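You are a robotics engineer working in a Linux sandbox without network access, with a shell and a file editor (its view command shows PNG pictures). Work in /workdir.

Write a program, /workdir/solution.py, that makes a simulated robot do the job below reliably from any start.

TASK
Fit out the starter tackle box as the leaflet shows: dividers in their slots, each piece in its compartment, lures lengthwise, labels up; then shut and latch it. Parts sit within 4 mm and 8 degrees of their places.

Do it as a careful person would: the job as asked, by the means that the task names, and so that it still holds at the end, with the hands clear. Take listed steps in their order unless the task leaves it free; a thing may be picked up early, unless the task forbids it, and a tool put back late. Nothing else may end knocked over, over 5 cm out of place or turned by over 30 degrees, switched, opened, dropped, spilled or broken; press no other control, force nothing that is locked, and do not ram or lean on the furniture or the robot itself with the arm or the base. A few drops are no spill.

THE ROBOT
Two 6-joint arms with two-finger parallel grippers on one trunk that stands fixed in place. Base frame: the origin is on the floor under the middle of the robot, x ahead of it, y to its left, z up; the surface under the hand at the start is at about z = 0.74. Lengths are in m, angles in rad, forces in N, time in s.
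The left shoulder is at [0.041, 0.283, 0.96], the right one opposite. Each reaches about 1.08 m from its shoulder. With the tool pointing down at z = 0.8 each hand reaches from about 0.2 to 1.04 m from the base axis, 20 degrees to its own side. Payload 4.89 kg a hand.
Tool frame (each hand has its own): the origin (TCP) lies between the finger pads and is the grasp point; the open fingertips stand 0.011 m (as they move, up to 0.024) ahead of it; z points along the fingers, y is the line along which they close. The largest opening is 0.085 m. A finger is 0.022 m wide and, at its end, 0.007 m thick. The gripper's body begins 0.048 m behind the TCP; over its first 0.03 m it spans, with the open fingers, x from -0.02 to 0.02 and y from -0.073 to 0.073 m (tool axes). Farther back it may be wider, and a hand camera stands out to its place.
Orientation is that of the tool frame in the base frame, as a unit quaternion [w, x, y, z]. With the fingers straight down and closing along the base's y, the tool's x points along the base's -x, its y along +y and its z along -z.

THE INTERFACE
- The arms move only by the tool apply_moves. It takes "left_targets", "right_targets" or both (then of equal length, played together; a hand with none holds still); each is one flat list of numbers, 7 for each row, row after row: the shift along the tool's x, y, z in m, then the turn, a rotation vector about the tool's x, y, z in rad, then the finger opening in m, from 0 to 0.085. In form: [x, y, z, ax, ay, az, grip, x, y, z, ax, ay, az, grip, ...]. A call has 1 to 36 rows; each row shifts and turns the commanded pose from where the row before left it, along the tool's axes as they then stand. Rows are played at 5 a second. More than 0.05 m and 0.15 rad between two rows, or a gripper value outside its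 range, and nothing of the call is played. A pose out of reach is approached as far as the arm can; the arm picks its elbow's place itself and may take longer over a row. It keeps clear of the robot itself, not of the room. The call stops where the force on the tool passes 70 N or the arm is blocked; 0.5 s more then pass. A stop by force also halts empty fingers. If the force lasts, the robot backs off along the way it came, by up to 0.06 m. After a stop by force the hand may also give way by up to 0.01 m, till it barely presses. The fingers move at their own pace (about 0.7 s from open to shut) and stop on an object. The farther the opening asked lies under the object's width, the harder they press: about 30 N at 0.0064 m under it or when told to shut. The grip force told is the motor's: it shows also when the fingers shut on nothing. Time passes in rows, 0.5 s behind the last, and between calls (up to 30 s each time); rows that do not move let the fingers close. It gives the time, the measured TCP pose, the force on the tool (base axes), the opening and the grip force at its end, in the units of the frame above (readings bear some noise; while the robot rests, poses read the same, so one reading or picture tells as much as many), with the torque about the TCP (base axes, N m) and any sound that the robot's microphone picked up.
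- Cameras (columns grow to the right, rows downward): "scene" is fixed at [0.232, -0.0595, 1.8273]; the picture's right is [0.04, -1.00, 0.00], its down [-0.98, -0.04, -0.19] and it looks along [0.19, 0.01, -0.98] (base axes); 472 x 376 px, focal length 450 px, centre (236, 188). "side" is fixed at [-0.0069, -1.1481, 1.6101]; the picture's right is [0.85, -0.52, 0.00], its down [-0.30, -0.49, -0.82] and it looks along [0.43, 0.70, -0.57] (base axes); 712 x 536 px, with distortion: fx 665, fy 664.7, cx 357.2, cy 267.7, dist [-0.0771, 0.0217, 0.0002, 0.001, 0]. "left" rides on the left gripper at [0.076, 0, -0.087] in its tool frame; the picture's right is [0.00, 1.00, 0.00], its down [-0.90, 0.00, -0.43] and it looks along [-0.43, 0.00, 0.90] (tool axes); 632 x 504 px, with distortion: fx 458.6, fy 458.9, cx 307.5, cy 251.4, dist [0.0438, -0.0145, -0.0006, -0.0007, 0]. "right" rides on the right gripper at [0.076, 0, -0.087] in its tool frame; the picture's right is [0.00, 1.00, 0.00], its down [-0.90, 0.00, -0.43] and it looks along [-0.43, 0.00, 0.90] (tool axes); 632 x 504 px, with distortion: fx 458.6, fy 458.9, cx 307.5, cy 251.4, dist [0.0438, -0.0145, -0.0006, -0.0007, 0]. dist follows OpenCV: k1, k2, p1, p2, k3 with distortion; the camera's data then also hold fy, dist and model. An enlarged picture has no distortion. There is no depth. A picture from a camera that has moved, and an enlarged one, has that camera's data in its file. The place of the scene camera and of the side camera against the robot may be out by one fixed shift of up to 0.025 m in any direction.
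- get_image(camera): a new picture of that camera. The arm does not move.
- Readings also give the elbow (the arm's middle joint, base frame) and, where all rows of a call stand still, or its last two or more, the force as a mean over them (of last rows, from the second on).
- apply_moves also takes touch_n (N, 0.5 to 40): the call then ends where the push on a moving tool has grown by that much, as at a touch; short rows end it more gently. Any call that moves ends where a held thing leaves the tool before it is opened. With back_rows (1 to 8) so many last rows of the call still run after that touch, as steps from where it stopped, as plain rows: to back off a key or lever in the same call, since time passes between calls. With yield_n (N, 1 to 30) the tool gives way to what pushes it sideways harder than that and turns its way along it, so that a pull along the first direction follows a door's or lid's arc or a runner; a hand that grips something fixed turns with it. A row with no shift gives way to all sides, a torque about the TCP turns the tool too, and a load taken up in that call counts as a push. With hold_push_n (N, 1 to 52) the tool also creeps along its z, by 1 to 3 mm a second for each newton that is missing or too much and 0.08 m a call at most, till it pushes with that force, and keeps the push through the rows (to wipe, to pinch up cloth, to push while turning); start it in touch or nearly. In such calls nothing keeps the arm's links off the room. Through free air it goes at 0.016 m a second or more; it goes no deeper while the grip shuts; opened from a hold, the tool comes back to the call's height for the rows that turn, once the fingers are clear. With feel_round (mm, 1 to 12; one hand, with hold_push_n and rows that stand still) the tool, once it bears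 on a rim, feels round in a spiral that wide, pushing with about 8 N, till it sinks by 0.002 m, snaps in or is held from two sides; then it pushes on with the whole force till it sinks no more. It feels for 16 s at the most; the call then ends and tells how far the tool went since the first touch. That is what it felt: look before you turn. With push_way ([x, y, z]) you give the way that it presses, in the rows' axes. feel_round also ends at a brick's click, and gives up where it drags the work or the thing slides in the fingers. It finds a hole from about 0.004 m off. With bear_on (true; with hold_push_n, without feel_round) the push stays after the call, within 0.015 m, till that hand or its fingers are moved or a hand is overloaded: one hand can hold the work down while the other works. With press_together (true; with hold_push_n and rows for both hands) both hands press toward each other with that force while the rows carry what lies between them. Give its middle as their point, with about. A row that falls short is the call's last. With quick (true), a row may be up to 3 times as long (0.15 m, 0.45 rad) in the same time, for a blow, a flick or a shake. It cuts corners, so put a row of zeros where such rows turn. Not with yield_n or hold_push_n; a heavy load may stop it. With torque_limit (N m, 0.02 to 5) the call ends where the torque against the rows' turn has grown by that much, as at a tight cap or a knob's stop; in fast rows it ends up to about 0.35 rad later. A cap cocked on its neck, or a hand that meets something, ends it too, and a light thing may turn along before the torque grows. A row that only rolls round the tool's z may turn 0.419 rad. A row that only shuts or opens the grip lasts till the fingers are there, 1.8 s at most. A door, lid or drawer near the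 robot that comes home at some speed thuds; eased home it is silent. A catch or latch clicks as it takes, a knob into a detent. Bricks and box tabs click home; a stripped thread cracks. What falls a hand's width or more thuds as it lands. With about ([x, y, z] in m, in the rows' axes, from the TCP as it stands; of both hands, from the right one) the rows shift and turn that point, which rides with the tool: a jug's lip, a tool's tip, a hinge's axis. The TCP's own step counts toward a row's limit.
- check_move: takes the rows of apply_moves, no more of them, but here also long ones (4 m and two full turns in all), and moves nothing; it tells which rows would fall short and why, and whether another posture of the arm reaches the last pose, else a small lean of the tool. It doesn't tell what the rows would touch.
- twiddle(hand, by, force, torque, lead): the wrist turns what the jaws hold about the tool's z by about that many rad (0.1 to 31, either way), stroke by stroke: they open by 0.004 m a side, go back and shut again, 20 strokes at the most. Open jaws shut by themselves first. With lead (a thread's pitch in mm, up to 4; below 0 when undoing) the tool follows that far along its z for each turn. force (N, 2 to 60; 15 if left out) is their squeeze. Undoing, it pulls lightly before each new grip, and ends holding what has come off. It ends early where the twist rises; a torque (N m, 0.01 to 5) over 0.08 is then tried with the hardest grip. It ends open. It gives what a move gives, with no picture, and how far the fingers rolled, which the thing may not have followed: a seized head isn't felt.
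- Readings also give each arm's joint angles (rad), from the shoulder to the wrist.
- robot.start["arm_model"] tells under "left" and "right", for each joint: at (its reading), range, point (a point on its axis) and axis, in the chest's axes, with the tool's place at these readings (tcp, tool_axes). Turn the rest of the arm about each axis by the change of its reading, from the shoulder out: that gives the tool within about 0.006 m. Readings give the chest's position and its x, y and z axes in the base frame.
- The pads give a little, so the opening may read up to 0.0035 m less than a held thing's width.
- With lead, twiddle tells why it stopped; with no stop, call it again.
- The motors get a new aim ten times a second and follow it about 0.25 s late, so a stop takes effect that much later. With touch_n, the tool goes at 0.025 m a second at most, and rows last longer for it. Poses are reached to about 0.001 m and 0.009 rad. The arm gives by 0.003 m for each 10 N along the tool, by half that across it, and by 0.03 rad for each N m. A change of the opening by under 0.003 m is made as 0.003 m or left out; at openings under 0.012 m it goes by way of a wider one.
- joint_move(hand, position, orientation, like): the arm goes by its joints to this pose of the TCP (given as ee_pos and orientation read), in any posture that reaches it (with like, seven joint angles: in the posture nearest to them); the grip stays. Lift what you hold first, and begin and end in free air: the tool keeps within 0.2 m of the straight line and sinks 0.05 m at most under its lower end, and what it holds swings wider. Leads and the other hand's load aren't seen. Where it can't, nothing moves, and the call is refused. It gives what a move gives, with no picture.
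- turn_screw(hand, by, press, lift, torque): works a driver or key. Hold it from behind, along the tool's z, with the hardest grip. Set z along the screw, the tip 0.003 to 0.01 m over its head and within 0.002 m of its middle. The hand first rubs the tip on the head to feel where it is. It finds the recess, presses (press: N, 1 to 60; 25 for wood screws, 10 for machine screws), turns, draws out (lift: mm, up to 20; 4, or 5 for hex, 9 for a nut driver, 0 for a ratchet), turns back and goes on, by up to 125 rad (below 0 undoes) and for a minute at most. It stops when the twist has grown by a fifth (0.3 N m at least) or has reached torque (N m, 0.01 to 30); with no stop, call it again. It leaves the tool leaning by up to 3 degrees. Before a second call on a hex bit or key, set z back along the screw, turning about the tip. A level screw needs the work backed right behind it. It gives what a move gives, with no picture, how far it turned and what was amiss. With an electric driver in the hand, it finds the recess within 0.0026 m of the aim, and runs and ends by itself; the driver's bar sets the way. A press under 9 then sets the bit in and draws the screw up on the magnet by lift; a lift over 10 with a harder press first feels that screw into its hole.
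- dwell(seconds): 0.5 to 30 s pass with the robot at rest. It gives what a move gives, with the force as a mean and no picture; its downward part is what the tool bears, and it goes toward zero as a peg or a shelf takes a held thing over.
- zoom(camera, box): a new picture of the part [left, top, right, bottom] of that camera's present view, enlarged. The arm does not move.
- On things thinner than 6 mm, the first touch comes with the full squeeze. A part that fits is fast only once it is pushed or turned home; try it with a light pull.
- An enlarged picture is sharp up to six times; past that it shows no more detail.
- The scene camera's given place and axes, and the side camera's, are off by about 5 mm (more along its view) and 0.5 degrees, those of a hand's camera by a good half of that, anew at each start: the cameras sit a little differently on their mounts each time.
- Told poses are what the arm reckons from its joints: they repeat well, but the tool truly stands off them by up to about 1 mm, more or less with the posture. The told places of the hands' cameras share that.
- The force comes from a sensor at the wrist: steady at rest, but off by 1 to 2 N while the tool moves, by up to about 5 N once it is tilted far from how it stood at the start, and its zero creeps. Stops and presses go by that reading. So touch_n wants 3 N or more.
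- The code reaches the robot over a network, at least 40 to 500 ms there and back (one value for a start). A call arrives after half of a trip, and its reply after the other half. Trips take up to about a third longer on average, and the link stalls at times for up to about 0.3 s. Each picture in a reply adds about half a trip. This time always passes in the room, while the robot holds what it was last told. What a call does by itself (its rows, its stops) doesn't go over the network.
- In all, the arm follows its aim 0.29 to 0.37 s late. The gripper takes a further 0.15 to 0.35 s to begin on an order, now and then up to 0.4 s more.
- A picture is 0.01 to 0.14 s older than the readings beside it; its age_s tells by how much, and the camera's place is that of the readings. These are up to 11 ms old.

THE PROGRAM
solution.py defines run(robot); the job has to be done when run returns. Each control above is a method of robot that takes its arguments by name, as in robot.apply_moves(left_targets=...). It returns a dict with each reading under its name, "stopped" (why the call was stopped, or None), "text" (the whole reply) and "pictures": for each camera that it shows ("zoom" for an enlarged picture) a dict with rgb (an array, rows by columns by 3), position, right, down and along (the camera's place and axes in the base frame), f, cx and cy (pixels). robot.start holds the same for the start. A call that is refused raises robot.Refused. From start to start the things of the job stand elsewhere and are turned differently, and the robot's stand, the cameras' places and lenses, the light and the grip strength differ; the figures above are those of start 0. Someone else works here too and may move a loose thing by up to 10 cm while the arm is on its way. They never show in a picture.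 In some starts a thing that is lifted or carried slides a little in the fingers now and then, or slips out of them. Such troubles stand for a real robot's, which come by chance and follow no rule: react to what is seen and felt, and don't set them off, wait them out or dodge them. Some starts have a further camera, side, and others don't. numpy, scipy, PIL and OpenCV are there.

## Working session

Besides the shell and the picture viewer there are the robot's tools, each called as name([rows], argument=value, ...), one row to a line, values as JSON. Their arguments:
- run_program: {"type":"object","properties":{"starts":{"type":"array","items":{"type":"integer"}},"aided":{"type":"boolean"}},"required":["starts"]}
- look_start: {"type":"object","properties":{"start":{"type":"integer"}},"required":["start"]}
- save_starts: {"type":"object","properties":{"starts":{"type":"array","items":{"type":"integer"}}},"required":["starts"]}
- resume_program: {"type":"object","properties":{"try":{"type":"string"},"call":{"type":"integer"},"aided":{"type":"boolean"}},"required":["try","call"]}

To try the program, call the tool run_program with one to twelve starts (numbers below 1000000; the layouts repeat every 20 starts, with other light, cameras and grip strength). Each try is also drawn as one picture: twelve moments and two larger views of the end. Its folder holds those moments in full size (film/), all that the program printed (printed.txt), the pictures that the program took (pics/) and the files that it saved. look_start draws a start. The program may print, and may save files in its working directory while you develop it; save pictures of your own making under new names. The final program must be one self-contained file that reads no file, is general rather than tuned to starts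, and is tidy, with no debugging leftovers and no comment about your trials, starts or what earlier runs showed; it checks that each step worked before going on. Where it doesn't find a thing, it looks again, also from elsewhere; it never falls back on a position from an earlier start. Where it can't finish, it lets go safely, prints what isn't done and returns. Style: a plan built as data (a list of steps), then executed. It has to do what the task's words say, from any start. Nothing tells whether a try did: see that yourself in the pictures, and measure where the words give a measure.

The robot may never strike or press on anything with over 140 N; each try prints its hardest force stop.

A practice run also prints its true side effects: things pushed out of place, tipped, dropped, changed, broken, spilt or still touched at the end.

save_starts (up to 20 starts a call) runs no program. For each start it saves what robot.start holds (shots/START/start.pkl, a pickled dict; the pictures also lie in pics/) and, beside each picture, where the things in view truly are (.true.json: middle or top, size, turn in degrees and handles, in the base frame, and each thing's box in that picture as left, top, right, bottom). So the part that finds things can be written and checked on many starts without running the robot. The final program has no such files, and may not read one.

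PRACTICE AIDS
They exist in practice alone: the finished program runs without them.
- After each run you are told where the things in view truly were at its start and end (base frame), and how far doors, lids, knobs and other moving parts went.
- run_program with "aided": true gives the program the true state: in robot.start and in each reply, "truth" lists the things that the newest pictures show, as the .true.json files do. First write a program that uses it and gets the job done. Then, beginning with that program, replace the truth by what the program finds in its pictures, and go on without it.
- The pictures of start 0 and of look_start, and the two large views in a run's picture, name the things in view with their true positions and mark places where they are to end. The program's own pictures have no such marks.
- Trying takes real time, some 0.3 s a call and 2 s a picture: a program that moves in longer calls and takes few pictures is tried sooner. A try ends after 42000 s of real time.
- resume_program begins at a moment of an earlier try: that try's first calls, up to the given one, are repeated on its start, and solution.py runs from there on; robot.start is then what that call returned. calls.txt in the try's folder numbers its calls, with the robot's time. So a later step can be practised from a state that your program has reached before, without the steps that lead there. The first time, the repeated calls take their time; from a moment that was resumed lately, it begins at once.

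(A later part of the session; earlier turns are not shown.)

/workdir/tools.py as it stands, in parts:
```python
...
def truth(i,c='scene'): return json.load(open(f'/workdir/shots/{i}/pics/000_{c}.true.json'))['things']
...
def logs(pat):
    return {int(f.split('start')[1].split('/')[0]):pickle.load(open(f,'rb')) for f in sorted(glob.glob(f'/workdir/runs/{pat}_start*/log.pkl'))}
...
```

View /workdir/v/a.png

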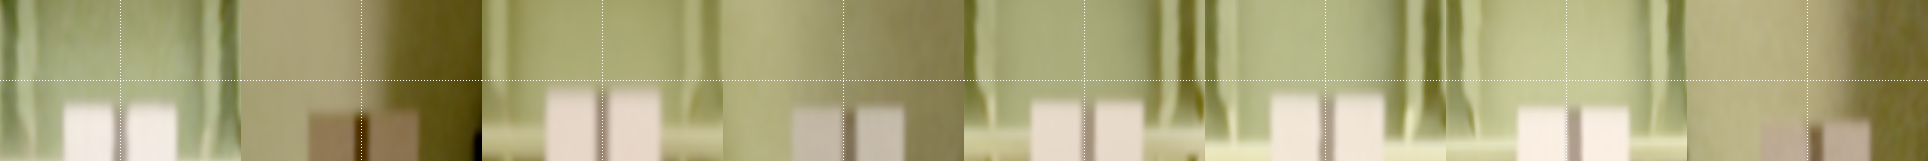

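```bash
cd /workdir && ls && ls src dev runs && cat src/00_head.py src/10_kin.py
```

```text
dev
pics
runs
shots
solution.py
src
start0
tools.py
v
dev:
c1.py
e1.py
m1.py
t_box.py
t_kin.py
xlib.py

runs:
002_start5
003_start0
004_start0
005_start0
006_start0
007_start0
008_start21
008_start22
008_start23
008_start24

src:
00_head.py
10_kin.py
20_picture.py
22_box.py
30_motion.py
"""Fit out the starter tackle box as its leaflet shows, then shut and latch it.

The job is the list PLAN at the end of the file. Everything is found with the
hand cameras, which are calibrated on the box before the work begins.

A tool pose is six numbers: x, y, z, lean about the base's x and y, and yaw.
Box axes: u to the right, v from the latch to the hinge, z up from the table.
"""
from collections import namedtuple
from itertools import product

import cv2
import numpy as np
from scipy import ndimage
from scipy.optimize import least_squares
from scipy.spatial.transform import Rotation

HANDS = ("left", "right")
TABLE = 0.74
TABLE_DEPTH = 0.69

# The box.
BOX_HALF = np.array([0.110, 0.091])
RIM, FLOOR, WALL = 0.040, 0.004, 0.0025
CHANNELS = {"front": -0.060, "middle": 0.0, "back": 0.060}
SLOTS = {1: -0.054, 2: -0.018, 3: 0.018, 4: 0.054}
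HINGE = np.array([0.093, 0.042])
LID_LENGTH, TAB_LENGTH, TAB_U = 0.186, 0.199, 0.070
LID_OPEN = np.radians(136)
LATCH_HINGE = np.array([-0.096, 0.014])
LATCH_LENGTH, LATCH_WIDTH = 0.033, 0.058

# The leaflet on its stand: width, height, and the coloured marks on it
# (depth behind the foot edge, offset to the left of its middle, height).
LEAFLET_SIZE, LEAFLET_LEAN = (0.42, 0.305), np.radians(30)
LEAFLET_MARKS = {
    "leader spool": (0.113, 0.157, 0.201), "bead jar": (0.077, 0.158, 0.137),
    "purple crankbait": (0.040, 0.139, 0.075), "bobber": (0.077, 0.080, 0.138),
    "green crankbait": (0.077, -0.015, 0.137), "hook tin": (0.040, -0.041, 0.075),
}


class Trouble(Exception):
    """A step did not work out as planned."""


# ---------------------------------------------------------------- geometry

def wrap(angle):
    return (angle + np.pi) % (2 * np.pi) - np.pi


def unit(angle):
    return np.stack([np.cos(angle), np.sin(angle)], -1)


def turn(vector):
    return Rotation.from_rotvec(np.array(vector, float)).as_matrix()


def spin(yaw):
    return turn([0, 0, yaw])


class Frame:
    """A place and a heading on the table."""

    def __init__(self, x, y, yaw):
        self.xy, self.yaw = np.array([x, y], float), float(yaw)
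        self.origin, self.axes = np.array([x, y, TABLE]), spin(yaw)

    def world(self, points):
        return self.origin + np.asarray(points, float) @ self.axes.T

    def local(self, points):
        return (np.asarray(points, float) - self.origin) @ self.axes

    def shifted(self, du, dv, dyaw=0.0):
        return Frame(*self.world([du, dv, 0])[:2], self.yaw + dyaw)


def pose(point, yaw, lean=(0.0, 0.0)):
    """Tool pose; the wrist leans toward the level vector `lean`, by its length in rad."""
    return np.array([*point, -lean[1], lean[0], yaw], float)


def tool_axes(poses):
    poses = np.asarray(poses, float)
    zero = np.zeros(poses.shape[:-1])
    lean = turn(np.stack([poses[..., 3], poses[..., 4], zero], -1))
    return lean @ turn(np.stack([zero, zero, poses[..., 5]], -1)) * [-1, 1, -1]


def pose_of(point, axes):
    up = -axes[:, 2]
    tilt = np.arctan2(np.hypot(up[0], up[1]), up[2])
    lean = tilt * unit(np.arctan2(up[1], up[0]))
    level = turn([lean[1], -lean[0], 0]) @ axes
    return pose(point, np.arctan2(-level[1, 0], -level[0, 0]), lean)


def moved(tool, shift):
    return tool + np.r_[shift, 0, 0, 0]


def backed(tool, distance):
    """The pose drawn back along its fingers."""
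    return moved(tool, -distance * tool_axes(tool)[:, 2])


def finger_tip(opening):
    """How far the fingertips stand ahead of the TCP."""
    return 0.0237 - 0.0127 * (opening / 0.085) ** 2.8


def between(waypoints, step=0.048, swing=0.145):
    """Poses along straight lines through the waypoints, the first one left out."""
    poses = []
    for a, b in zip(waypoints, waypoints[1:]):
        size = max(np.linalg.norm((b - a)[:3]) / step, np.linalg.norm((b - a)[3:]) / swing)
        count = int(np.ceil(size - 1e-6))
        poses += [a + (b - a) * k / count for k in range(1, count + 1)]
    return np.array(poses or [waypoints[-1]])


# ---------------------------------------------------------------- reach and clearance

Block = namedtuple("Block", "name centre axes half")

BASE = np.array([0.06, -0.42, 0.96])
UPPER_ARM, FOREARM, WRIST_SIDE, WRIST_AHEAD, TOOL_LENGTH = 0.425, 0.392, 0.134, 0.100, 0.242
CAMERA_AT = np.array([0.076, 0.0, -0.087])
CAMERA_PITCH = np.arctan2(0.43, 0.90)
ROLL_LIMIT = 2.95


def mirror(hand):
    return np.array([1.0, 1.0 if hand == "right" else -1.0, 1.0])


def arm_shape(hand, poses):
    """For tool poses: the room left to the arm's limits (rad), the wrist's roll,
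    and balls (x, y, z, radius) that cover the links."""
    flip = mirror(hand)
    axes = tool_axes(poses) * flip[:, None]
    x, z = axes[..., 0], axes[..., 2]
    wrist = poses[:, :3] * flip - TOOL_LENGTH * z - BASE
    span = np.maximum(np.hypot(wrist[:, 0], wrist[:, 1]), WRIST_SIDE)
    pan = np.arctan2(wrist[:, 1], wrist[:, 0]) - np.arcsin(WRIST_SIDE / span)
    out = np.c_[unit(pan), np.zeros(len(pan))]
    side = np.cross([0, 0, 1], out)
    ahead = np.cross(z, side)
    square = np.linalg.norm(ahead, axis=1)
    ahead /= square[:, None] + 1e-9
    knuckle = wrist - WRIST_AHEAD * ahead
    far, high = (knuckle * out).sum(1), knuckle[:, 2]
    bend = np.arccos(np.clip((far ** 2 + high ** 2 - UPPER_ARM ** 2 - FOREARM ** 2)
                             / (2 * UPPER_ARM * FOREARM), -1, 1))
    lift = np.arctan2(far, high) - np.arctan2(FOREARM * np.sin(bend),
                                              UPPER_ARM + FOREARM * np.cos(bend))
    elbow = UPPER_ARM * (np.sin(lift)[:, None] * out + np.cos(lift)[:, None] * [0, 0, 1])
    roll = np.arctan2((np.cross(-ahead, x) * z).sum(1), (-ahead * x).sum(1))
    room = np.min([bend - 0.30, 2.75 - bend, ROLL_LIMIT - abs(roll), square - 0.35,
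                   (span - 0.22) * 5], axis=0)
    links = [(0.138 * side, elbow + 0.138 * side, 0.070, 7),
             (elbow, knuckle - 0.127 * side, 0.058, 9),
             (knuckle - 0.127 * side, knuckle + 0.010 * side, 0.053, 4),
             (knuckle - 0.010 * ahead, wrist, 0.053, 4)]
    balls = [np.c_[(BASE + a + (b - a) * t) * flip, np.full(len(a), radius)]
             for a, b, radius, count in links for t in np.linspace(0, 1, count)]
    return room, roll, np.stack(balls, 1)


def hand_shape(opening):
    """Balls (x, y, z, radius) in the tool frame that cover the gripper and its camera."""
    half, tip = opening / 2, finger_tip(opening)
    balls = [(0, 0, -0.085, 0.038), (0.079, 0, -0.097, 0.030), (0.052, 0, -0.115, 0.022),
             (-0.044, 0, -0.096, 0.030)]
    balls += [(0, 0, z, 0.043) for z in (-0.125, -0.160, -0.195)]
    balls += [(0, 0, z, 0.052) for z in (-0.230, -0.265)]
    for s in (-1, 1):
        knuckle = np.array([0, s * (half + 0.017), tip - 0.047])
        crank = np.array([0, s * 0.056, -0.064 - 0.28 * opening])
        balls += [(*(knuckle + (crank - knuckle) * t), 0.016) for t in (0, 0.35, 0.7, 1)]
        balls += [(x, s * (half + 0.004), tip - z, 0.0045)
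                  for x in (-0.007, 0, 0.007) for z in (0.0045, 0.013, 0.021)]
        balls += [(x, s * (half + 0.006), tip - 0.031, 0.007) for x in (-0.005, 0.005)]
    return np.array(balls)


def placed(balls, poses):
    centres = poses[:, None, :3] + np.einsum("nij,kj->nki", tool_axes(poses), balls[:, :3])
    return np.dstack([centres, np.broadcast_to(balls[:, 3], centres.shape[:2])])


def gap_to_block(balls, block):
    over = abs((balls[..., :3] - block.centre) @ block.axes) - block.half
    distance = np.linalg.norm(np.maximum(over, 0), axis=-1) + np.minimum(over.max(-1), 0)
    return (distance - balls[..., 3]).min(-1)


def gap_between(balls, others):
    distance = np.linalg.norm(balls[..., None, :3] - others[..., None, :, :3], axis=-1)
    return (distance - balls[..., None, 3] - others[..., None, :, 3]).min((-1, -2))


def unwound(hand, tool):
    """The same pose with its yaw counted so that the wrist need not pass its stop."""
    flip = mirror(hand)[1]
    roll = arm_shape(hand, tool[None])[1][0]
    heading = flip * (np.arctan2(flip * tool[1] - BASE[1], tool[0] - BASE[0]) - 0.25 - roll)
    return np.r_[tool[:5], heading + wrap(tool[5] - heading)]


def looking_at(point, distance, yaw, pitch=0.0):
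    """The pose that aims the hand's camera at a point, `pitch` off the vertical."""
    tool = pose([0, 0, 0], yaw, (CAMERA_PITCH - pitch) * unit(yaw))
    axes = tool_axes(tool)
    along = axes @ [-np.sin(CAMERA_PITCH), 0, np.cos(CAMERA_PITCH)]
    return moved(tool, np.asarray(point) - distance * along - axes @ CAMERA_AT)


def upright_block(name, frame, low, high):
    low, high = np.array(low), np.array(high)
    return Block(name, frame.world((low + high) / 2), frame.axes, (high - low) / 2)


def lid_point(angle, u, along, above=0.0):
    """Box coordinates of a point `along` from the hinge and `above` the lid's middle plane."""
    c, s = np.cos(angle), np.sin(angle)
    return np.array([u, HINGE[0] - along * c + above * s, HINGE[1] + along * s + above * c])


def box_blocks(box, lid_angle):
    return [upright_block("box", box, [*-BOX_HALF - 0.002, 0], [*BOX_HALF + 0.002, RIM]),
            upright_block("latch", box, [-0.030, -0.129, 0], [0.030, -0.09, 0.032]),
            Block("lid", box.world(lid_point(lid_angle, 0, TAB_LENGTH / 2)),
                  box.axes @ turn([-lid_angle, 0, 0]), np.array([0.113, TAB_LENGTH / 2, 0.004]))]


def leaflet_blocks(leaflet):
    width, height = LEAFLET_SIZE
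    slope = turn([0, LEAFLET_LEAN, 0])
    return [Block("leaflet", leaflet.world(slope @ [0.02, 0, height / 2]), leaflet.axes @ slope,
                  np.array([0.028, width / 2 + 0.008, height / 2 + 0.008]))]


def room_blocks(near_edge):
    room, far_edge = Frame(0, 0, 0), near_edge + TABLE_DEPTH
    return [upright_block("table", room, [near_edge, -2, -0.5], [2, 2, 0]),
            upright_block("shelf", room, [far_edge, -2, -0.5], [3, 2, 2])]
```

```bash
cd /workdir && cat src/20_picture.py src/22_box.py src/30_motion.py tools.py
```

```text
# ---------------------------------------------------------------- pictures

class Picture:
    """A hand camera's picture. `fix` corrects the camera's told place: a shift and a
    turn in its own axes. The hand itself, and what it holds, is masked out."""

    def __init__(self, data, tool, opening, fix=np.zeros(6), load=np.zeros((0, 4))):
        self.data, self.tool = data, tool
        self.told = np.array(data["position"]), np.c_[data["right"], data["down"], data["along"]]
        self.lens = np.array(data.get("dist", np.zeros(5)), float)
        self.focal = np.array([data["f"], data.get("fy", data["f"])])
        self.middle = np.array([data["cx"], data["cy"]])
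        self.logs = np.log(cv2.GaussianBlur(data["rgb"].astype(np.float32), (0, 0), 0.7) + 6)
        self.correct(np.zeros(6))
        self.free = np.ones(self.logs.shape[:2], np.float32)
        self.hide(np.r_[finger_outline(opening), load])
        self.correct(fix)

    def correct(self, fix):
        self.position = self.told[0] + self.told[1] @ fix[:3]
        self.axes = self.told[1] @ turn(fix[3:])

    def hide(self, balls):
        for ball in placed(balls, self.tool[None])[0]:
            depth = (ball[:3] - self.position) @ self.axes[:, 2]
            if depth > 0.03:
                u, v = self.project(ball[:3])
                radius = 1.15 * self.focal[0] * ball[3] / depth
                cv2.circle(self.free, (int(u), int(v)), int(radius) + 2, 0, -1)

    def project(self, points):
        seen = (np.asarray(points) - self.position) @ self.axes
        x, y = np.moveaxis(seen[..., :2] / np.maximum(seen[..., 2:], 1e-3), -1, 0)
        k1, k2, p1, p2, k3 = self.lens
        r = np.minimum(x * x + y * y, 1.5)
        gain = 1 + r * (k1 + r * (k2 + r * k3))
        bent = np.stack([x * gain + 2 * p1 * x * y + p2 * (r + 2 * x * x),
                         y * gain + 2 * p2 * x * y + p1 * (r + 2 * y * y)], -1)
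        return self.middle + self.focal * bent

    def rays(self, pixels):
        matrix = np.array([[self.focal[0], 0, self.middle[0]], [0, self.focal[1], self.middle[1]],
                           [0, 0, 1]])
        flat = cv2.undistortPoints(np.array(pixels, float).reshape(-1, 1, 2), matrix, self.lens)
        return np.c_[flat[:, 0], np.ones(len(flat))] @ self.axes.T

    def slide(self, points, z):
        """Where the lines of sight through the points cross the level z."""
        sight = np.asarray(points) - self.position
        return self.position + sight * ((z - self.position[2]) / sight[..., 2])[..., None]

    def sample(self, points):
        """Log colours at the points, and whether each one is in view."""
        pixels = self.project(points).astype(np.float32)
        shape = pixels.shape[:-1]
        pixels = np.resize(pixels, (-(-pixels.size // 1024), 512, 2))
        colours = cv2.remap(self.logs, pixels, None, cv2.INTER_LINEAR, borderMode=cv2.BORDER_REPLICATE)
        free = cv2.remap(self.free, pixels, None, cv2.INTER_LINEAR)
        count = int(np.prod(shape))
        return (colours.reshape(-1, 3)[:count].reshape(*shape, 3),
                free.ravel()[:count].reshape(shape) > 0.99)


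def finger_outline(opening):
    """Balls that hide the fingers from the hand's own camera."""
    half, tip = opening / 2, finger_tip(opening)
    balls = [(x, s * (half + 0.004), tip - z, 0.0065) for s in (-1, 1)
             for x in (-0.008, 0, 0.008) for z in np.arange(0.003, 0.04, 0.005)]
    balls += [(0.004, s * (half + y), tip - z, 0.011) for s in (-1, 1)
              for y, z in ((0.007, 0.028), (0.010, 0.040), (0.022, 0.044), (0.028, 0.054))]
    return np.array(balls)


def grid(half_u, half_v, step, z):
    """Points of a level raster; the first index runs along u, the second along v."""
    u, v = (np.arange(-round(half / step), round(half / step) + 1) * step
            for half in (half_u, half_v))
    return np.stack(np.broadcast_arrays(u[:, None], v[None], z), -1)


def peak_offset(values, index):
    """Where between the samples a peak lies."""
    a, b, c = values[index - 1:index + 2]
    return 0.5 * (a - c) / min(a - 2 * b + c, -1e-9)


# ---------------------------------------------------------------- seeing the box

def rim_edges():
    """Short pieces of the rim's edges: u, v, the normal away from the wall, and whether
    the edge is part of the box's outline."""
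    half_u, half_v = BOX_HALF
    edges = []
    for u in (-0.099, -0.089, -0.079, -0.069, -0.041, -0.031, -0.005):
        for x, s in product((u, -u), (-1, 1)):
            edges += [(x, v + s * WALL / 2, 0, s, False) for v in (-0.03, 0.03)]
            edges.append((x, s * (half_v - WALL), 0, -s, False))
            if s < 0 or abs(x) < 0.04:
                edges.append((x, s * half_v, 0, s, True))
    for v, shift, s in product(CHANNELS.values(), (-0.020, -0.010, 0, 0.010, 0.020), (-1, 1)):
        edges += [(s * (half_u - WALL), v + shift, -s, 0, False), (s * half_u, v + shift, s, 0, True)]
    edges = np.array(edges, float)
    level = np.zeros(len(edges))
    return np.c_[edges[:, :2], level + RIM], np.c_[edges[:, 2:4], level], edges[:, 4] > 0


RIM_POINTS, RIM_NORMALS, RIM_OUTER = rim_edges()


def trace_rim(picture, box, search=0.012, scales=(1.0,)):
    """Finds the rim's edges near where `box` puts them: (edge numbers, pixels, weights)."""
    step = 0.0002
    offsets = np.arange(-search - 0.012, search + 0.012, step)
    tangents = np.cross(RIM_NORMALS, [0, 0, 1])
    points = (RIM_POINTS[:, None, None] + offsets[:, None, None] * RIM_NORMALS[:, None, None]
              + np.linspace(-0.004, 0.004, 11)[:, None] * tangents[:, None, None])
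    colours, free = picture.sample(box.world(points))
    slopes = ndimage.gaussian_filter1d(colours.mean(2), 1.5, axis=1, order=1) * 5
    outline = 1.5 * (slopes[..., 0] - slopes[..., 1]) + 0.5 * slopes[..., 1]
    response = np.where(RIM_OUTER[:, None], outline, -slopes[..., 1])
    facing = ((box.local(picture.position) - RIM_POINTS) * RIM_NORMALS).sum(1) > -0.003
    visible = ndimage.minimum_filter1d(free.all(2), 9, axis=1) & ~(RIM_OUTER & facing)[:, None]
    response = np.where(visible, response, 0)
    soft = ndimage.gaussian_filter1d(np.clip(response, -0.1, 0.25), 1.5, axis=1)

    lever = (np.cross([0, 0, 1], RIM_POINTS) * RIM_NORMALS).sum(1)
    radial = (RIM_POINTS * RIM_NORMALS).sum(1)
    shifts = np.arange(-search, search, step)
    number = np.arange(len(lever))
    best = (-np.inf, None)
    for yaw, scale in product(np.arange(-0.07, 0.071, 0.005), scales):
        expected = yaw * lever + (scale - 1) * radial
        total = 0
        for axis in (0, 1):
            tried = expected + shifts[:, None] * RIM_NORMALS[:, axis]
            index = np.clip(np.round((tried - offsets[0]) / step).astype(int), 0, len(offsets) - 1)
            scores = soft[number, index] @ abs(RIM_NORMALS[:, axis])
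            expected = expected + shifts[scores.argmax()] * RIM_NORMALS[:, axis]
            total += scores.max()
        if total > best[0]:
            best = total, expected

    found, places, weights = [], [], []
    for k, centre in enumerate(np.round((best[1] - offsets[0]) / step).astype(int)):
        if 6 <= centre < len(offsets) - 6 and visible[k, centre - 6:centre + 7].all():
            index = centre - 5 + response[k, centre - 5:centre + 6].argmax()
            if abs(index - centre) < 5 and response[k, index] > 0.06:
                offset = offsets[index] + step * peak_offset(response[k], index)
                found.append(k)
                places.append(RIM_POINTS[k] + offset * RIM_NORMALS[k])
                weights.append(min(1.0, response[k, index] / 0.25))
    pixels = picture.project(box.world(np.reshape(places, (-1, 3))))
    return np.array(found, int), pixels, np.array(weights)


def rim_errors(picture, trace, box):
    found, pixels, _ = trace
    seen = box.local(picture.slide(picture.position + picture.rays(pixels), TABLE + RIM))
    return ((seen - RIM_POINTS[found]) * RIM_NORMALS[found]).sum(1)


def fit_box(picture, box, search=0.012):
    """The box's pose from a picture that shows enough of its rim, else None."""
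    for reach in (search, 0.003):
        trace = trace_rim(picture, box, reach)
        if len(trace[0]) < 20:
            return None
        fit = least_squares(lambda p: rim_errors(picture, trace, box.shifted(*p)) * trace[2] / 3e-4,
                            np.zeros(3), loss="cauchy", x_scale=[1e-3, 1e-3, 1e-2])
        box = box.shifted(*fit.x)
    good = trace[0][abs(rim_errors(picture, trace, box)) < 0.0006]
    across, along = (abs(RIM_NORMALS[good, :2]) > 0).sum(0)
    return box if across >= 5 and along >= 16 and len(good) > 0.6 * len(trace[0]) else None


def calibrate(pictures, box):
    """One camera's correction and the box's pose, from views of the box all round.
    Also gives the share of the edges that agree with them."""
    fix = np.zeros(6)
    spread = np.r_[0.004, 0.004, 0.006, [0.007] * 3]
    for search, scales in ((0.016, np.arange(0.94, 1.061, 0.005)), (0.006, (0.99, 0.995, 1, 1.005, 1.01)),
                           (0.003, (1.0,))):
        traces = [trace_rim(picture, box, search, scales) for picture in pictures]
        views = [(p, trace) for p, trace in zip(pictures, traces) if len(trace[0]) >= 20]
        if len(views) < 3:
            return fix, box, 0.0

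        def errors(values):
            for picture in pictures:
                picture.correct(values[:6])
            return np.concatenate([rim_errors(picture, trace, box.shifted(*values[6:]))
                                   for picture, trace in views])

        weights = np.concatenate([trace[2] for _, trace in views]) / 4e-4
        values = np.r_[fix, 0, 0, 0]
        for loss in ("soft_l1", "cauchy"):
            values = least_squares(lambda p: np.r_[errors(p) * weights, p[:6] / spread], values,
                                   loss=loss, x_scale=np.r_[spread, 0.004, 0.004, 0.02]).x
        agreeing = np.mean(abs(errors(values)) < 0.0007)
        fix, box = values[:6], box.shifted(*values[6:])
    return fix, box, agreeing


# ---------------------------------------------------------------- motion

class Arms:
    """Moves the hands through tool poses and keeps track of where they were told to be."""

    def __init__(self, robot):
        self.robot, self.reading = robot, robot.start
        self.aim = {hand: self.measured(hand) for hand in HANDS}
        self.grip = {hand: min(0.085, self.gap(hand)) for hand in HANDS}
        self.load = {hand: np.zeros((0, 4)) for hand in HANDS}

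    def measured(self, hand):
        w, x, y, z = self.reading[hand + "_orientation"]
        axes = Rotation.from_quat([x, y, z, w]).as_matrix()
        return unwound(hand, pose_of(self.reading[hand + "_ee_pos"], axes))

    def gap(self, hand):
        return max(0.0, self.reading[hand + "_finger_gap"])

    def squeeze(self, hand):
        return self.reading[hand + "_finger_force"]

    def force(self, hand):
        return np.array(self.reading[hand + "_wrist_force"])

    def shape(self, hand, poses, opening=None):
        """Room to the arm's limits, and the balls of the links and of the hand with its load."""
        room, _, links = arm_shape(hand, poses)
        opening = max(self.gap(hand), self.grip[hand]) if opening is None else opening
        return room, links, placed(np.r_[hand_shape(opening), self.load[hand]], poses)

    def clearance(self, hand, poses, blocks, opening=None, partner=None):
        """Least distance, for each pose, to the blocks and to the other arm (at `partner`,
        if given); negative where the pose is out of reach."""
        poses = np.atleast_2d(poses)
        other = other_hand(hand)
        room, links, tool = self.shape(hand, poses, opening)
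        balls = np.concatenate([links, tool], 1)
        partner = self.aim[other] if partner is None else partner
        others = np.concatenate(self.shape(other, partner[None])[1:], 1)[0]
        gaps = [gap_to_block(balls, block) for block in blocks]
        gaps.append(gap_between(balls[:, balls[0, :, 3] > 0.006], others[others[:, 3] > 0.006]))
        gaps.append(gap_between(tool[:, :7], links[:, :14]) - 0.01)
        gaps.append(tool[..., 0].min(1) - 0.19)
        return np.where(room > 0, np.min(gaps, axis=0), room - 0.1)

    def play(self, paths, grips=None, rest=0, **options):
        """Plays the hands' poses, a row each, then `rest` still rows. Tells why it stopped."""
        self.grip.update(grips or {})
        count = max(len(path) for path in paths.values()) + rest
        rows = {}
        for hand, path in paths.items():
            track = np.array([self.aim[hand], *path, *[path[-1]] * (count - len(path))])
            axes = tool_axes(track)
            shifts = np.einsum("nji,nj->ni", axes[:-1], np.diff(track[:, :3], axis=0))
            turns = Rotation.from_matrix(axes[:-1].transpose(0, 2, 1) @ axes[1:]).as_rotvec()
            rows[hand] = np.c_[shifts, turns, np.full(count, self.grip[hand])]
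        for first in range(0, count, 36):
            targets = {hand + "_targets": rows[hand][first:first + 36].ravel().tolist()
                       for hand in rows}
            self.reading = self.robot.apply_moves(**targets, **options)
            if self.reading["stopped"]:
                break
        for hand, path in paths.items():
            self.settle(hand, path[-1])
        return self.reading["stopped"]

    def settle(self, hand, goal):
        """After a stop, or short of the goal, the aim is where the tool has got to."""
        here = self.measured(hand)
        here[5] = goal[5] + wrap(here[5] - goal[5]) if abs(wrap(here[5] - goal[5])) < 1 else here[5]
        pressing = np.linalg.norm(self.force(hand)) > 4 and not self.reading["stopped"]
        self.aim[hand] = np.array(goal)
        if self.reading["stopped"] or np.linalg.norm((here - goal)[:3]) > (0.015 if pressing else 0.003):
            self.aim[hand][:3] = here[:3]
        if np.linalg.norm((here - goal)[3:]) > (0.1 if pressing else 0.02):
            self.aim[hand][3:] = here[3:]

    def line(self, hand, *goals, step=0.048, swing=0.145, grip=None, rest=0, **options):
        """Straight through the goals. Tells why it stopped, if it did."""
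        path = between([self.aim[hand], *goals], step, swing)
        return self.play({hand: path}, None if grip is None else {hand: grip}, rest, **options)

    def set_grip(self, hand, opening):
        self.line(hand, self.aim[hand], grip=float(np.clip(opening, 0, 0.085)))

    def route(self, hand, goal, blocks, opening=None):
        """The shortest of some simple ways to the goal that keeps clear of everything."""
        start, goal = self.aim[hand], unwound(hand, goal)
        ends = self.clearance(hand, np.array([start, goal]), blocks, opening)
        if ends[1] < 0:
            return None

        def at(tool, z):
            return np.r_[tool[:2], max(z, tool[2]), tool[3:]]

        def upright(tool):
            return np.r_[tool[:3], 0, 0, tool[5]]

        ways = [[start, goal]]
        for z in (0.88, 0.93, 0.98, 1.04, 1.10, 1.16):
            a, b = at(start, z), at(goal, z)
            ways += [[start, a, b, goal], [start, a, goal], [start, b, goal]]
            for x, y in product((0.42, 0.58), (-0.1, -0.3)):
                hub = np.r_[x, y * mirror(hand)[1], z, 0, 0]
                ways += [[start, a, np.r_[hub, (a[5] + b[5]) / 2], b, goal],
                         [start, a, np.r_[hub, a[5]], np.r_[hub, b[5]], b, goal]]
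            a, b = backed(start, 0.06), backed(goal, 0.06)
            ways.append([start, a, at(upright(a), z), at(upright(b), z), b, goal])
        ways.sort(key=lambda way: len(between(way)))
        for wanted in (0.03, 0.012):
            for way in ways:
                track = between(way, 0.02, 0.1)
                near = np.linalg.norm((track[:, None] - [start, goal]) * [1, 1, 1, 0.1, 0.1, 0.1],
                                      axis=2)
                need = np.minimum(wanted, (ends - 0.002 + 0.15 * near).min(1))
                if (self.clearance(hand, track, blocks, opening) >= need).all():
                    return way
        return None

    def travel(self, hand, goal, blocks, grip=None, rest=1):
        opening = max(self.gap(hand), grip or 0)
        way = self.route(hand, goal, blocks, opening)
        if way is None:
            raise Trouble(f"no clear way for the {hand} hand")
        stopped = self.line(hand, *way[1:], grip=grip, rest=rest)
        if stopped or np.linalg.norm((self.aim[hand] - way[-1])[:3]) > 0.02:
            raise Trouble(f"the {hand} hand did not get there: {stopped}")


def other_hand(hand):
    return HANDS[hand == "left"]


import pickle, json, numpy as np, cv2
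from PIL import Image
def start(i): return pickle.load(open(f'/workdir/shots/{i}/start.pkl','rb'))
def truth(i,c='scene'): return json.load(open(f'/workdir/shots/{i}/pics/000_{c}.true.json'))['things']
def sheet(ims,cols,path,scale=1):
    h=max(i.shape[0] for i in ims); w=max(i.shape[1] for i in ims)
    rows=(len(ims)+cols-1)//cols
    S=np.zeros((rows*h,cols*w,3),np.uint8)
    for k,i in enumerate(ims):
        if i.ndim==2: i=np.dstack([i]*3)
        S[k//cols*h:k//cols*h+i.shape[0],k%cols*w:k%cols*w+i.shape[1]]=i
    if scale!=1: S=cv2.resize(S,None,fx=scale,fy=scale,interpolation=cv2.INTER_CUBIC if scale>1 else cv2.INTER_AREA)
    Image.fromarray(S).save(path)
def loadlog(run):
    import glob
    return pickle.load(open(glob.glob(f'/workdir/runs/{run}*/log.pkl')[0],'rb'))
def pics(run): return [(n,list(r['pictures'].values())[0],r) for n,r in loadlog(run) if r['pictures']]
def Rz(a): return np.array([[np.cos(a),-np.sin(a),0],[np.sin(a),np.cos(a),0],[0,0,1]])
def ray(p,uv):
    if 'dist' in p and p['dist'] is not None:
        K=np.array([[p['f'],0,p['cx']],[0,p.get('fy',p['f']),p['cy']],[0,0,1]])
        x,y=cv2.undistortPoints(np.array([[uv]],float),K,np.array(p['dist']))[0,0]
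    else: x,y=(uv[0]-p['cx'])/p['f'],(uv[1]-p['cy'])/p['f']
    d=p['along']+x*p['right']+y*p['down']; return d/np.linalg.norm(d)
def onz(p,uv,z):
    d=ray(p,uv); return p['position']+d*(z-p['position'][2])/d[2]
def tri(*obs):
    A=np.zeros((3,3));b=np.zeros(3)
    for p,uv in obs:
        d=ray(p,uv); M=np.eye(3)-np.outer(d,d); A+=M; b+=M@p['position']
    return np.linalg.solve(A,b)
def proj(p,P):
    d=np.asarray(P,float)-p['position']; z=d@p['along']; x=d@p['right']/z; y=d@p['down']/z
    if p.get('dist') is not None:
        k1,k2,p1,p2,k3=p['dist']; r=np.minimum(x*x+y*y,1.5); g=1+k1*r+k2*r*r
        x,y=x*g+2*p1*x*y+p2*(r+2*x*x),y*g+p1*(r+2*y*y)+2*p2*x*y
    return np.stack([p['cx']+p['f']*x,p['cy']+p.get('fy',p['f'])*y],-1)
def ortho(p,z,x0=1.3,x1=.1,y0=.8,y1=-.9,res=.004):
    X,Y=np.meshgrid(np.arange(x0,x1,-res),np.arange(y0,y1,-res),indexing='ij')
    uv=proj(p,np.dstack([X,Y,X*0+z])).astype(np.float32)
    return cv2.remap(p['rgb'],uv[...,0],uv[...,1],cv2.INTER_LINEAR)
import glob
def logs(pat):
    return {int(f.split('start')[1].split('/')[0]):pickle.load(open(f,'rb')) for f in sorted(glob.glob(f'/workdir/runs/{pat}_start*/log.pkl'))}
def src(*names):
    fs=sorted(glob.glob('/workdir/src/*.py'))
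    return ''.join(open(f).read() for f in fs if not names or any(f.split('/')[-1].startswith(n) for n in names))
```

```bash
cd /workdir && cat dev/c1.py && cat dev/t_box.py && python3 -c "
import tools,json
for t in tools.truth(0): print(t)
L=tools.logs('008')
for e in L[21]: print(e['name'],e['hand'],e['tool'].round(3),[t['name'] for t in e['truth']] if e['name']=='survey' else '')
"
```

```text
import pickle, time
def run(robot):
    A=Arms(robot); log=[]
    def shot(n,h):
        r=robot.get_image(camera=h); p=r['pictures'][h]
        log.append(dict(name=n,hand=h,pic=p,truth=r['truth'],tool=A.measured(h),gap=A.gap(h)))
    b=[t for t in robot.start['truth'] if 'box' in t['name']][0]
    box=Frame(*b['centre'][:2],np.radians(b['yaw']))
    blocks=box_blocks(box,LID_OPEN)+room_blocks(.24)
    for (x,yl,yr,z,lean) in [(.44,.42,-.48,1.2,.33),(.6,.38,-.42,1.2,.15),(.6,.12,-.2,1.2,.15),(.44,.14,-.18,1.2,.33)]:
        g={'left':pose([x,yl,z],0,(lean,0)),'right':pose([x,yr,z],0,(lean,0))}
        print(A.play({h:between([A.aim[h],g[h]]) for h in HANDS},rest=1),[np.round(A.aim[h]-g[h],3) for h in HANDS])
        for h in HANDS: shot('survey',h)
    park={'left':pose([.42,.45,1.1],0),'right':pose([.42,-.45,1.1],0)}
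    A.travel('right',park['right'],blocks)
    for h in HANDS:
        A.travel(h,pose(box.world([0,0,.28]),A.aim[h][5]),blocks,rest=2); shot('high',h)
        views=sorted([unwound(h,pose(box.world([0,0,.15]),box.yaw+k*np.pi/2)) for k in range(4)],key=lambda p:p[5])
        for v in views:
            try: A.travel(h,v,blocks,rest=2); shot('cal',h)
            except Trouble as e: print(e)
        A.line(h,moved(A.aim[h],[0,0,-.03]),grip=.0,rest=4); shot('closed',h)
        A.travel(h,park[h],blocks,grip=.085)
    pickle.dump(log,open('log.pkl','wb'))
import sys,time; sys.path.insert(0,'/workdir')
import tools; exec(tools.src())
np.set_printoptions(precision=2,suppress=True,linewidth=150)
L=tools.logs(sys.argv[1]); ims=[]; E=[]
for s in L:
    b=[t for t in tools.truth(s%20) if 'box' in t['name']][0]; box0=Frame(*b['centre'][:2],np.radians(b['yaw']))
    for h in HANDS:
        P=[Picture(e['pic'],e['tool'],e['gap']) for e in L[s] if e['hand']==h and e['name'] in('cal','high')]
        t=time.time(); fix,box,ok=calibrate(P,box0.shifted(.003,-.002,.02))
        print(s,h,'fix',fix*1000,'box',(box.xy-box0.xy)*1000,'%.2f'%np.degrees(box.yaw-box0.yaw),'%.2f %.1fs'%(ok,time.time()-t),end=' ')
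        D=[]
        for p in P:
            f=fit_box(p,box.shifted(.004,.005,.02)); D.append([np.nan]*3 if f is None else [*(f.xy-box.xy)*1000,np.degrees(f.yaw-box.yaw)])
            tr=trace_rim(p,box,.003); E+=list(zip(tr[0],rim_errors(p,tr,box)))
        print('dev',np.abs(D).max(0))
        e=[e for e in L[s] if e['hand']==h and e['name']=='closed'][0]; p=Picture(e['pic'],e['tool'],0,fix)
        g=grid(.008,.012,.0001,0); pts=np.stack([g[...,2]+.011,g[...,1],g[...,0]+.0237],-1)
        c,_=p.sample(p.tool[:3]+pts@tool_axes(p.tool).T); im=np.clip((c-2.3)/3*255,0,255).astype(np.uint8)[::-1].copy(); im[80,::3]=255; im[::3,120]=255; ims.append(im)
tools.sheet(ims,8,'v/a.png')
E=np.array(E); k=E[:,0].astype(int)
for nm,m in [('side outer',RIM_OUTER[k]&(RIM_NORMALS[k,0]!=0)),('side inner',~RIM_OUTER[k]&(RIM_NORMALS[k,0]!=0)),('fb outer',RIM_OUTER[k]&(RIM_NORMALS[k,1]!=0)),('fb inner',~RIM_OUTER[k]&(abs(RIM_POINTS[k,1])>.08)&(RIM_NORMALS[k,1]!=0)),('part in',(abs(RIM_POINTS[k,1])<.03)&(RIM_NORMALS[k,1]!=0)),('part out',(abs(abs(RIM_POINTS[k,1])-.031)<.001)&(RIM_NORMALS[k,1]!=0))]:
    print(nm,m.sum(),'%.2f %.2f'%(np.median(E[m,1])*1000,np.std(E[m,1])*1000))
{'name': 'starter tackle box', 'centre': [0.495, -0.094, 0.76], 'size': [0.225, 0.186, 0.04], 'yaw': -110.0, 'tilt': 0, 'foot_top_z': [0.74, 0.78], 'box': [196, 115, 310, 219]}
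{'name': 'divider', 'centre': [0.53, 0.255, 0.762], 'size': [0.002, 0.057, 0.035], 'yaw': -90.0, 'tilt': 0, 'foot_top_z': [0.745, 0.78], 'box': [110, 135, 116, 160]}
{'name': 'divider', 'centre': [0.53, 0.221, 0.762], 'size': [0.002, 0.057, 0.035], 'yaw': -90.0, 'tilt': 0, 'foot_top_z': [0.745, 0.78], 'box': [124, 135, 129, 160]}
{'name': 'divider', 'centre': [0.53, 0.187, 0.762], 'size': [0.002, 0.057, 0.035], 'yaw': -90.0, 'tilt': 0, 'foot_top_z': [0.745, 0.78], 'box': [138, 136, 143, 161]}
{'name': 'divider', 'centre': [0.53, 0.153, 0.762], 'size': [0.002, 0.057, 0.035], 'yaw': -90.0, 'tilt': 0, 'foot_top_z': [0.745, 0.78], 'box': [152, 136, 156, 161]}
{'name': 'divider', 'centre': [0.53, 0.119, 0.762], 'size': [0.002, 0.057, 0.035], 'yaw': -90.0, 'tilt': 0, 'foot_top_z': [0.745, 0.78], 'box': [166, 137, 170, 162]}
{'name': 'divider', 'centre': [0.53, 0.085, 0.762], 'size': [0.002, 0.057, 0.035], 'yaw': -90.0, 'tilt': 0, 'foot_top_z': [0.745, 0.78], 'box': [180, 137, 183, 162]}
{'name': 'leader spool', 'centre': [0.417, 0.203, 0.749], 'size': [0.044, 0.044, 0.018], 'yaw': 67.0, 'tilt': 0, 'foot_top_z': [0.74, 0.758], 'box': [122, 184, 141, 203]}
{'name': 'popper', 'centre': [0.588, -0.505, 0.749], 'size': [0.092, 0.026, 0.019], 'yaw': 14.0, 'tilt': 0, 'foot_top_z': [0.74, 0.759], 'box': [406, 120, 425, 156]}
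{'name': 'split shot tin', 'centre': [0.385, 0.097, 0.75], 'size': [0.042, 0.042, 0.02], 'yaw': -139.0, 'tilt': 0, 'foot_top_z': [0.74, 0.76], 'box': [165, 199, 182, 217]}
{'name': 'bead jar', 'centre': [0.615, 0.186, 0.754], 'size': [0.042, 0.042, 0.029], 'yaw': -73.0, 'tilt': 0, 'foot_top_z': [0.74, 0.769], 'box': [135, 108, 153, 126]}
{'name': 'bobber', 'centre': [0.614, -0.281, 0.756], 'size': [0.031, 0.029, 0.031], 'yaw': -121.0, 'tilt': 0, 'foot_top_z': [0.74, 0.771], 'box': [321, 118, 334, 130]}
{'name': 'crankbait', 'centre': [0.452, -0.296, 0.748], 'size': [0.073, 0.028, 0.016], 'yaw': 112.0, 'tilt': 0, 'foot_top_z': [0.74, 0.756], 'box': [318, 177, 347, 195]}
{'name': 'crankbait', 'centre': [0.313, -0.195, 0.748], 'size': [0.073, 0.028, 0.016], 'yaw': -27.0, 'tilt': 0, 'foot_top_z': [0.74, 0.756], 'box': [283, 230, 302, 257]}
{'name': 'cannonball sinker', 'centre': [0.465, -0.431, 0.753], 'size': [0.026, 0.025, 0.026], 'yaw': -106.0, 'tilt': 0, 'foot_top_z': [0.74, 0.766], 'box': [383, 179, 394, 190]}
{'name': 'hook tin', 'centre': [0.305, 0.007, 0.75], 'size': [0.042, 0.042, 0.02], 'yaw': -106.0, 'tilt': 0, 'foot_top_z': [0.74, 0.76], 'box': [200, 233, 217, 251]}
survey left [ 0.44   0.42   1.2   -0.004  0.33  -0.002] ['starter tackle box', 'divider', 'divider', 'divider', 'divider', 'divider', 'divider', 'leader spool', 'popper', 'split shot tin', 'bead jar', 'bobber', 'crankbait', 'crankbait', 'cannonball sinker', 'hook tin']
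survey right [ 0.439 -0.481  1.2    0.003  0.327 -0.004] ['starter tackle box', 'divider', 'divider', 'divider', 'divider', 'divider', 'divider', 'leader spool', 'popper', 'split shot tin', 'bead jar', 'bobber', 'crankbait', 'crankbait', 'cannonball sinker', 'hook tin']
survey left [ 0.6    0.38   1.2    0.     0.154 -0.004] ['starter tackle box', 'divider', 'divider', 'divider', 'divider', 'divider', 'divider', 'leader spool', 'popper', 'split shot tin', 'bead jar', 'bobber', 'crankbait', 'crankbait', 'cannonball sinker', 'hook tin']
survey right [ 0.599 -0.42   1.2    0.002  0.15  -0.002] ['starter tackle box', 'divider', 'divider', 'divider', 'divider', 'divider', 'divider', 'leader spool', 'popper', 'split shot tin', 'bead jar', 'bobber', 'crankbait', 'crankbait', 'cannonball sinker', 'hook tin']
survey left [ 0.6    0.12   1.2    0.002  0.154 -0.002] ['starter tackle box', 'divider', 'divider', 'divider', 'divider', 'divider', 'divider', 'leader spool', 'popper', 'split shot tin', 'bead jar', 'bobber', 'crankbait', 'crankbait', 'cannonball sinker', 'hook tin']
survey right [ 0.6   -0.2    1.2    0.002  0.15  -0.002] ['starter tackle box', 'divider', 'divider', 'divider', 'divider', 'divider', 'divider', 'leader spool', 'popper', 'split shot tin', 'bead jar', 'bobber', 'crankbait', 'crankbait', 'cannonball sinker', 'hook tin']
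survey left [ 0.44   0.14   1.201 -0.002  0.33  -0.002] ['starter tackle box', 'divider', 'divider', 'divider', 'divider', 'divider', 'divider', 'leader spool', 'popper', 'split shot tin', 'bead jar', 'bobber', 'crankbait', 'crankbait', 'cannonball sinker', 'hook tin']
survey right [ 0.44  -0.18   1.2   -0.002  0.327  0.   ] ['starter tackle box', 'divider', 'divider', 'divider', 'divider', 'divider', 'divider', 'leader spool', 'popper', 'split shot tin', 'bead jar', 'bobber', 'crankbait', 'crankbait', 'cannonball sinker', 'hook tin']
high left [ 0.66  -0.01   1.02   0.002  0.002 -0.002] 
cal left [ 0.661 -0.011  0.89   0.004  0.    -3.07 ] 
cal left [ 6.610e-01 -1.100e-02  8.900e-01 -1.000e-03  1.000e-03 -1.503e+00] 
cal left [ 0.661 -0.011  0.89   0.    -0.     0.068] 
cal left [ 0.661 -0.011  0.89  -0.     0.003  1.639] 
closed left [ 6.610e-01 -1.100e-02  8.600e-01  1.000e-03  1.000e-03  1.639e+00] 
high right [ 0.66  -0.012  1.02  -0.002 -0.     0.002] 
cal right [ 0.66  -0.012  0.89   0.004  0.002 -1.499] 
cal right [ 0.66  -0.012  0.89  -0.002  0.002  0.068] 
cal right [ 0.66  -0.012  0.89  -0.003 -0.     1.636] 
cal right [ 6.61e-01 -1.20e-02  8.90e-01  2.00e-03  0.00e+00  3.21e+00] 
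closed right [ 0.661 -0.012  0.86  -0.     0.004  3.21 ] 
```

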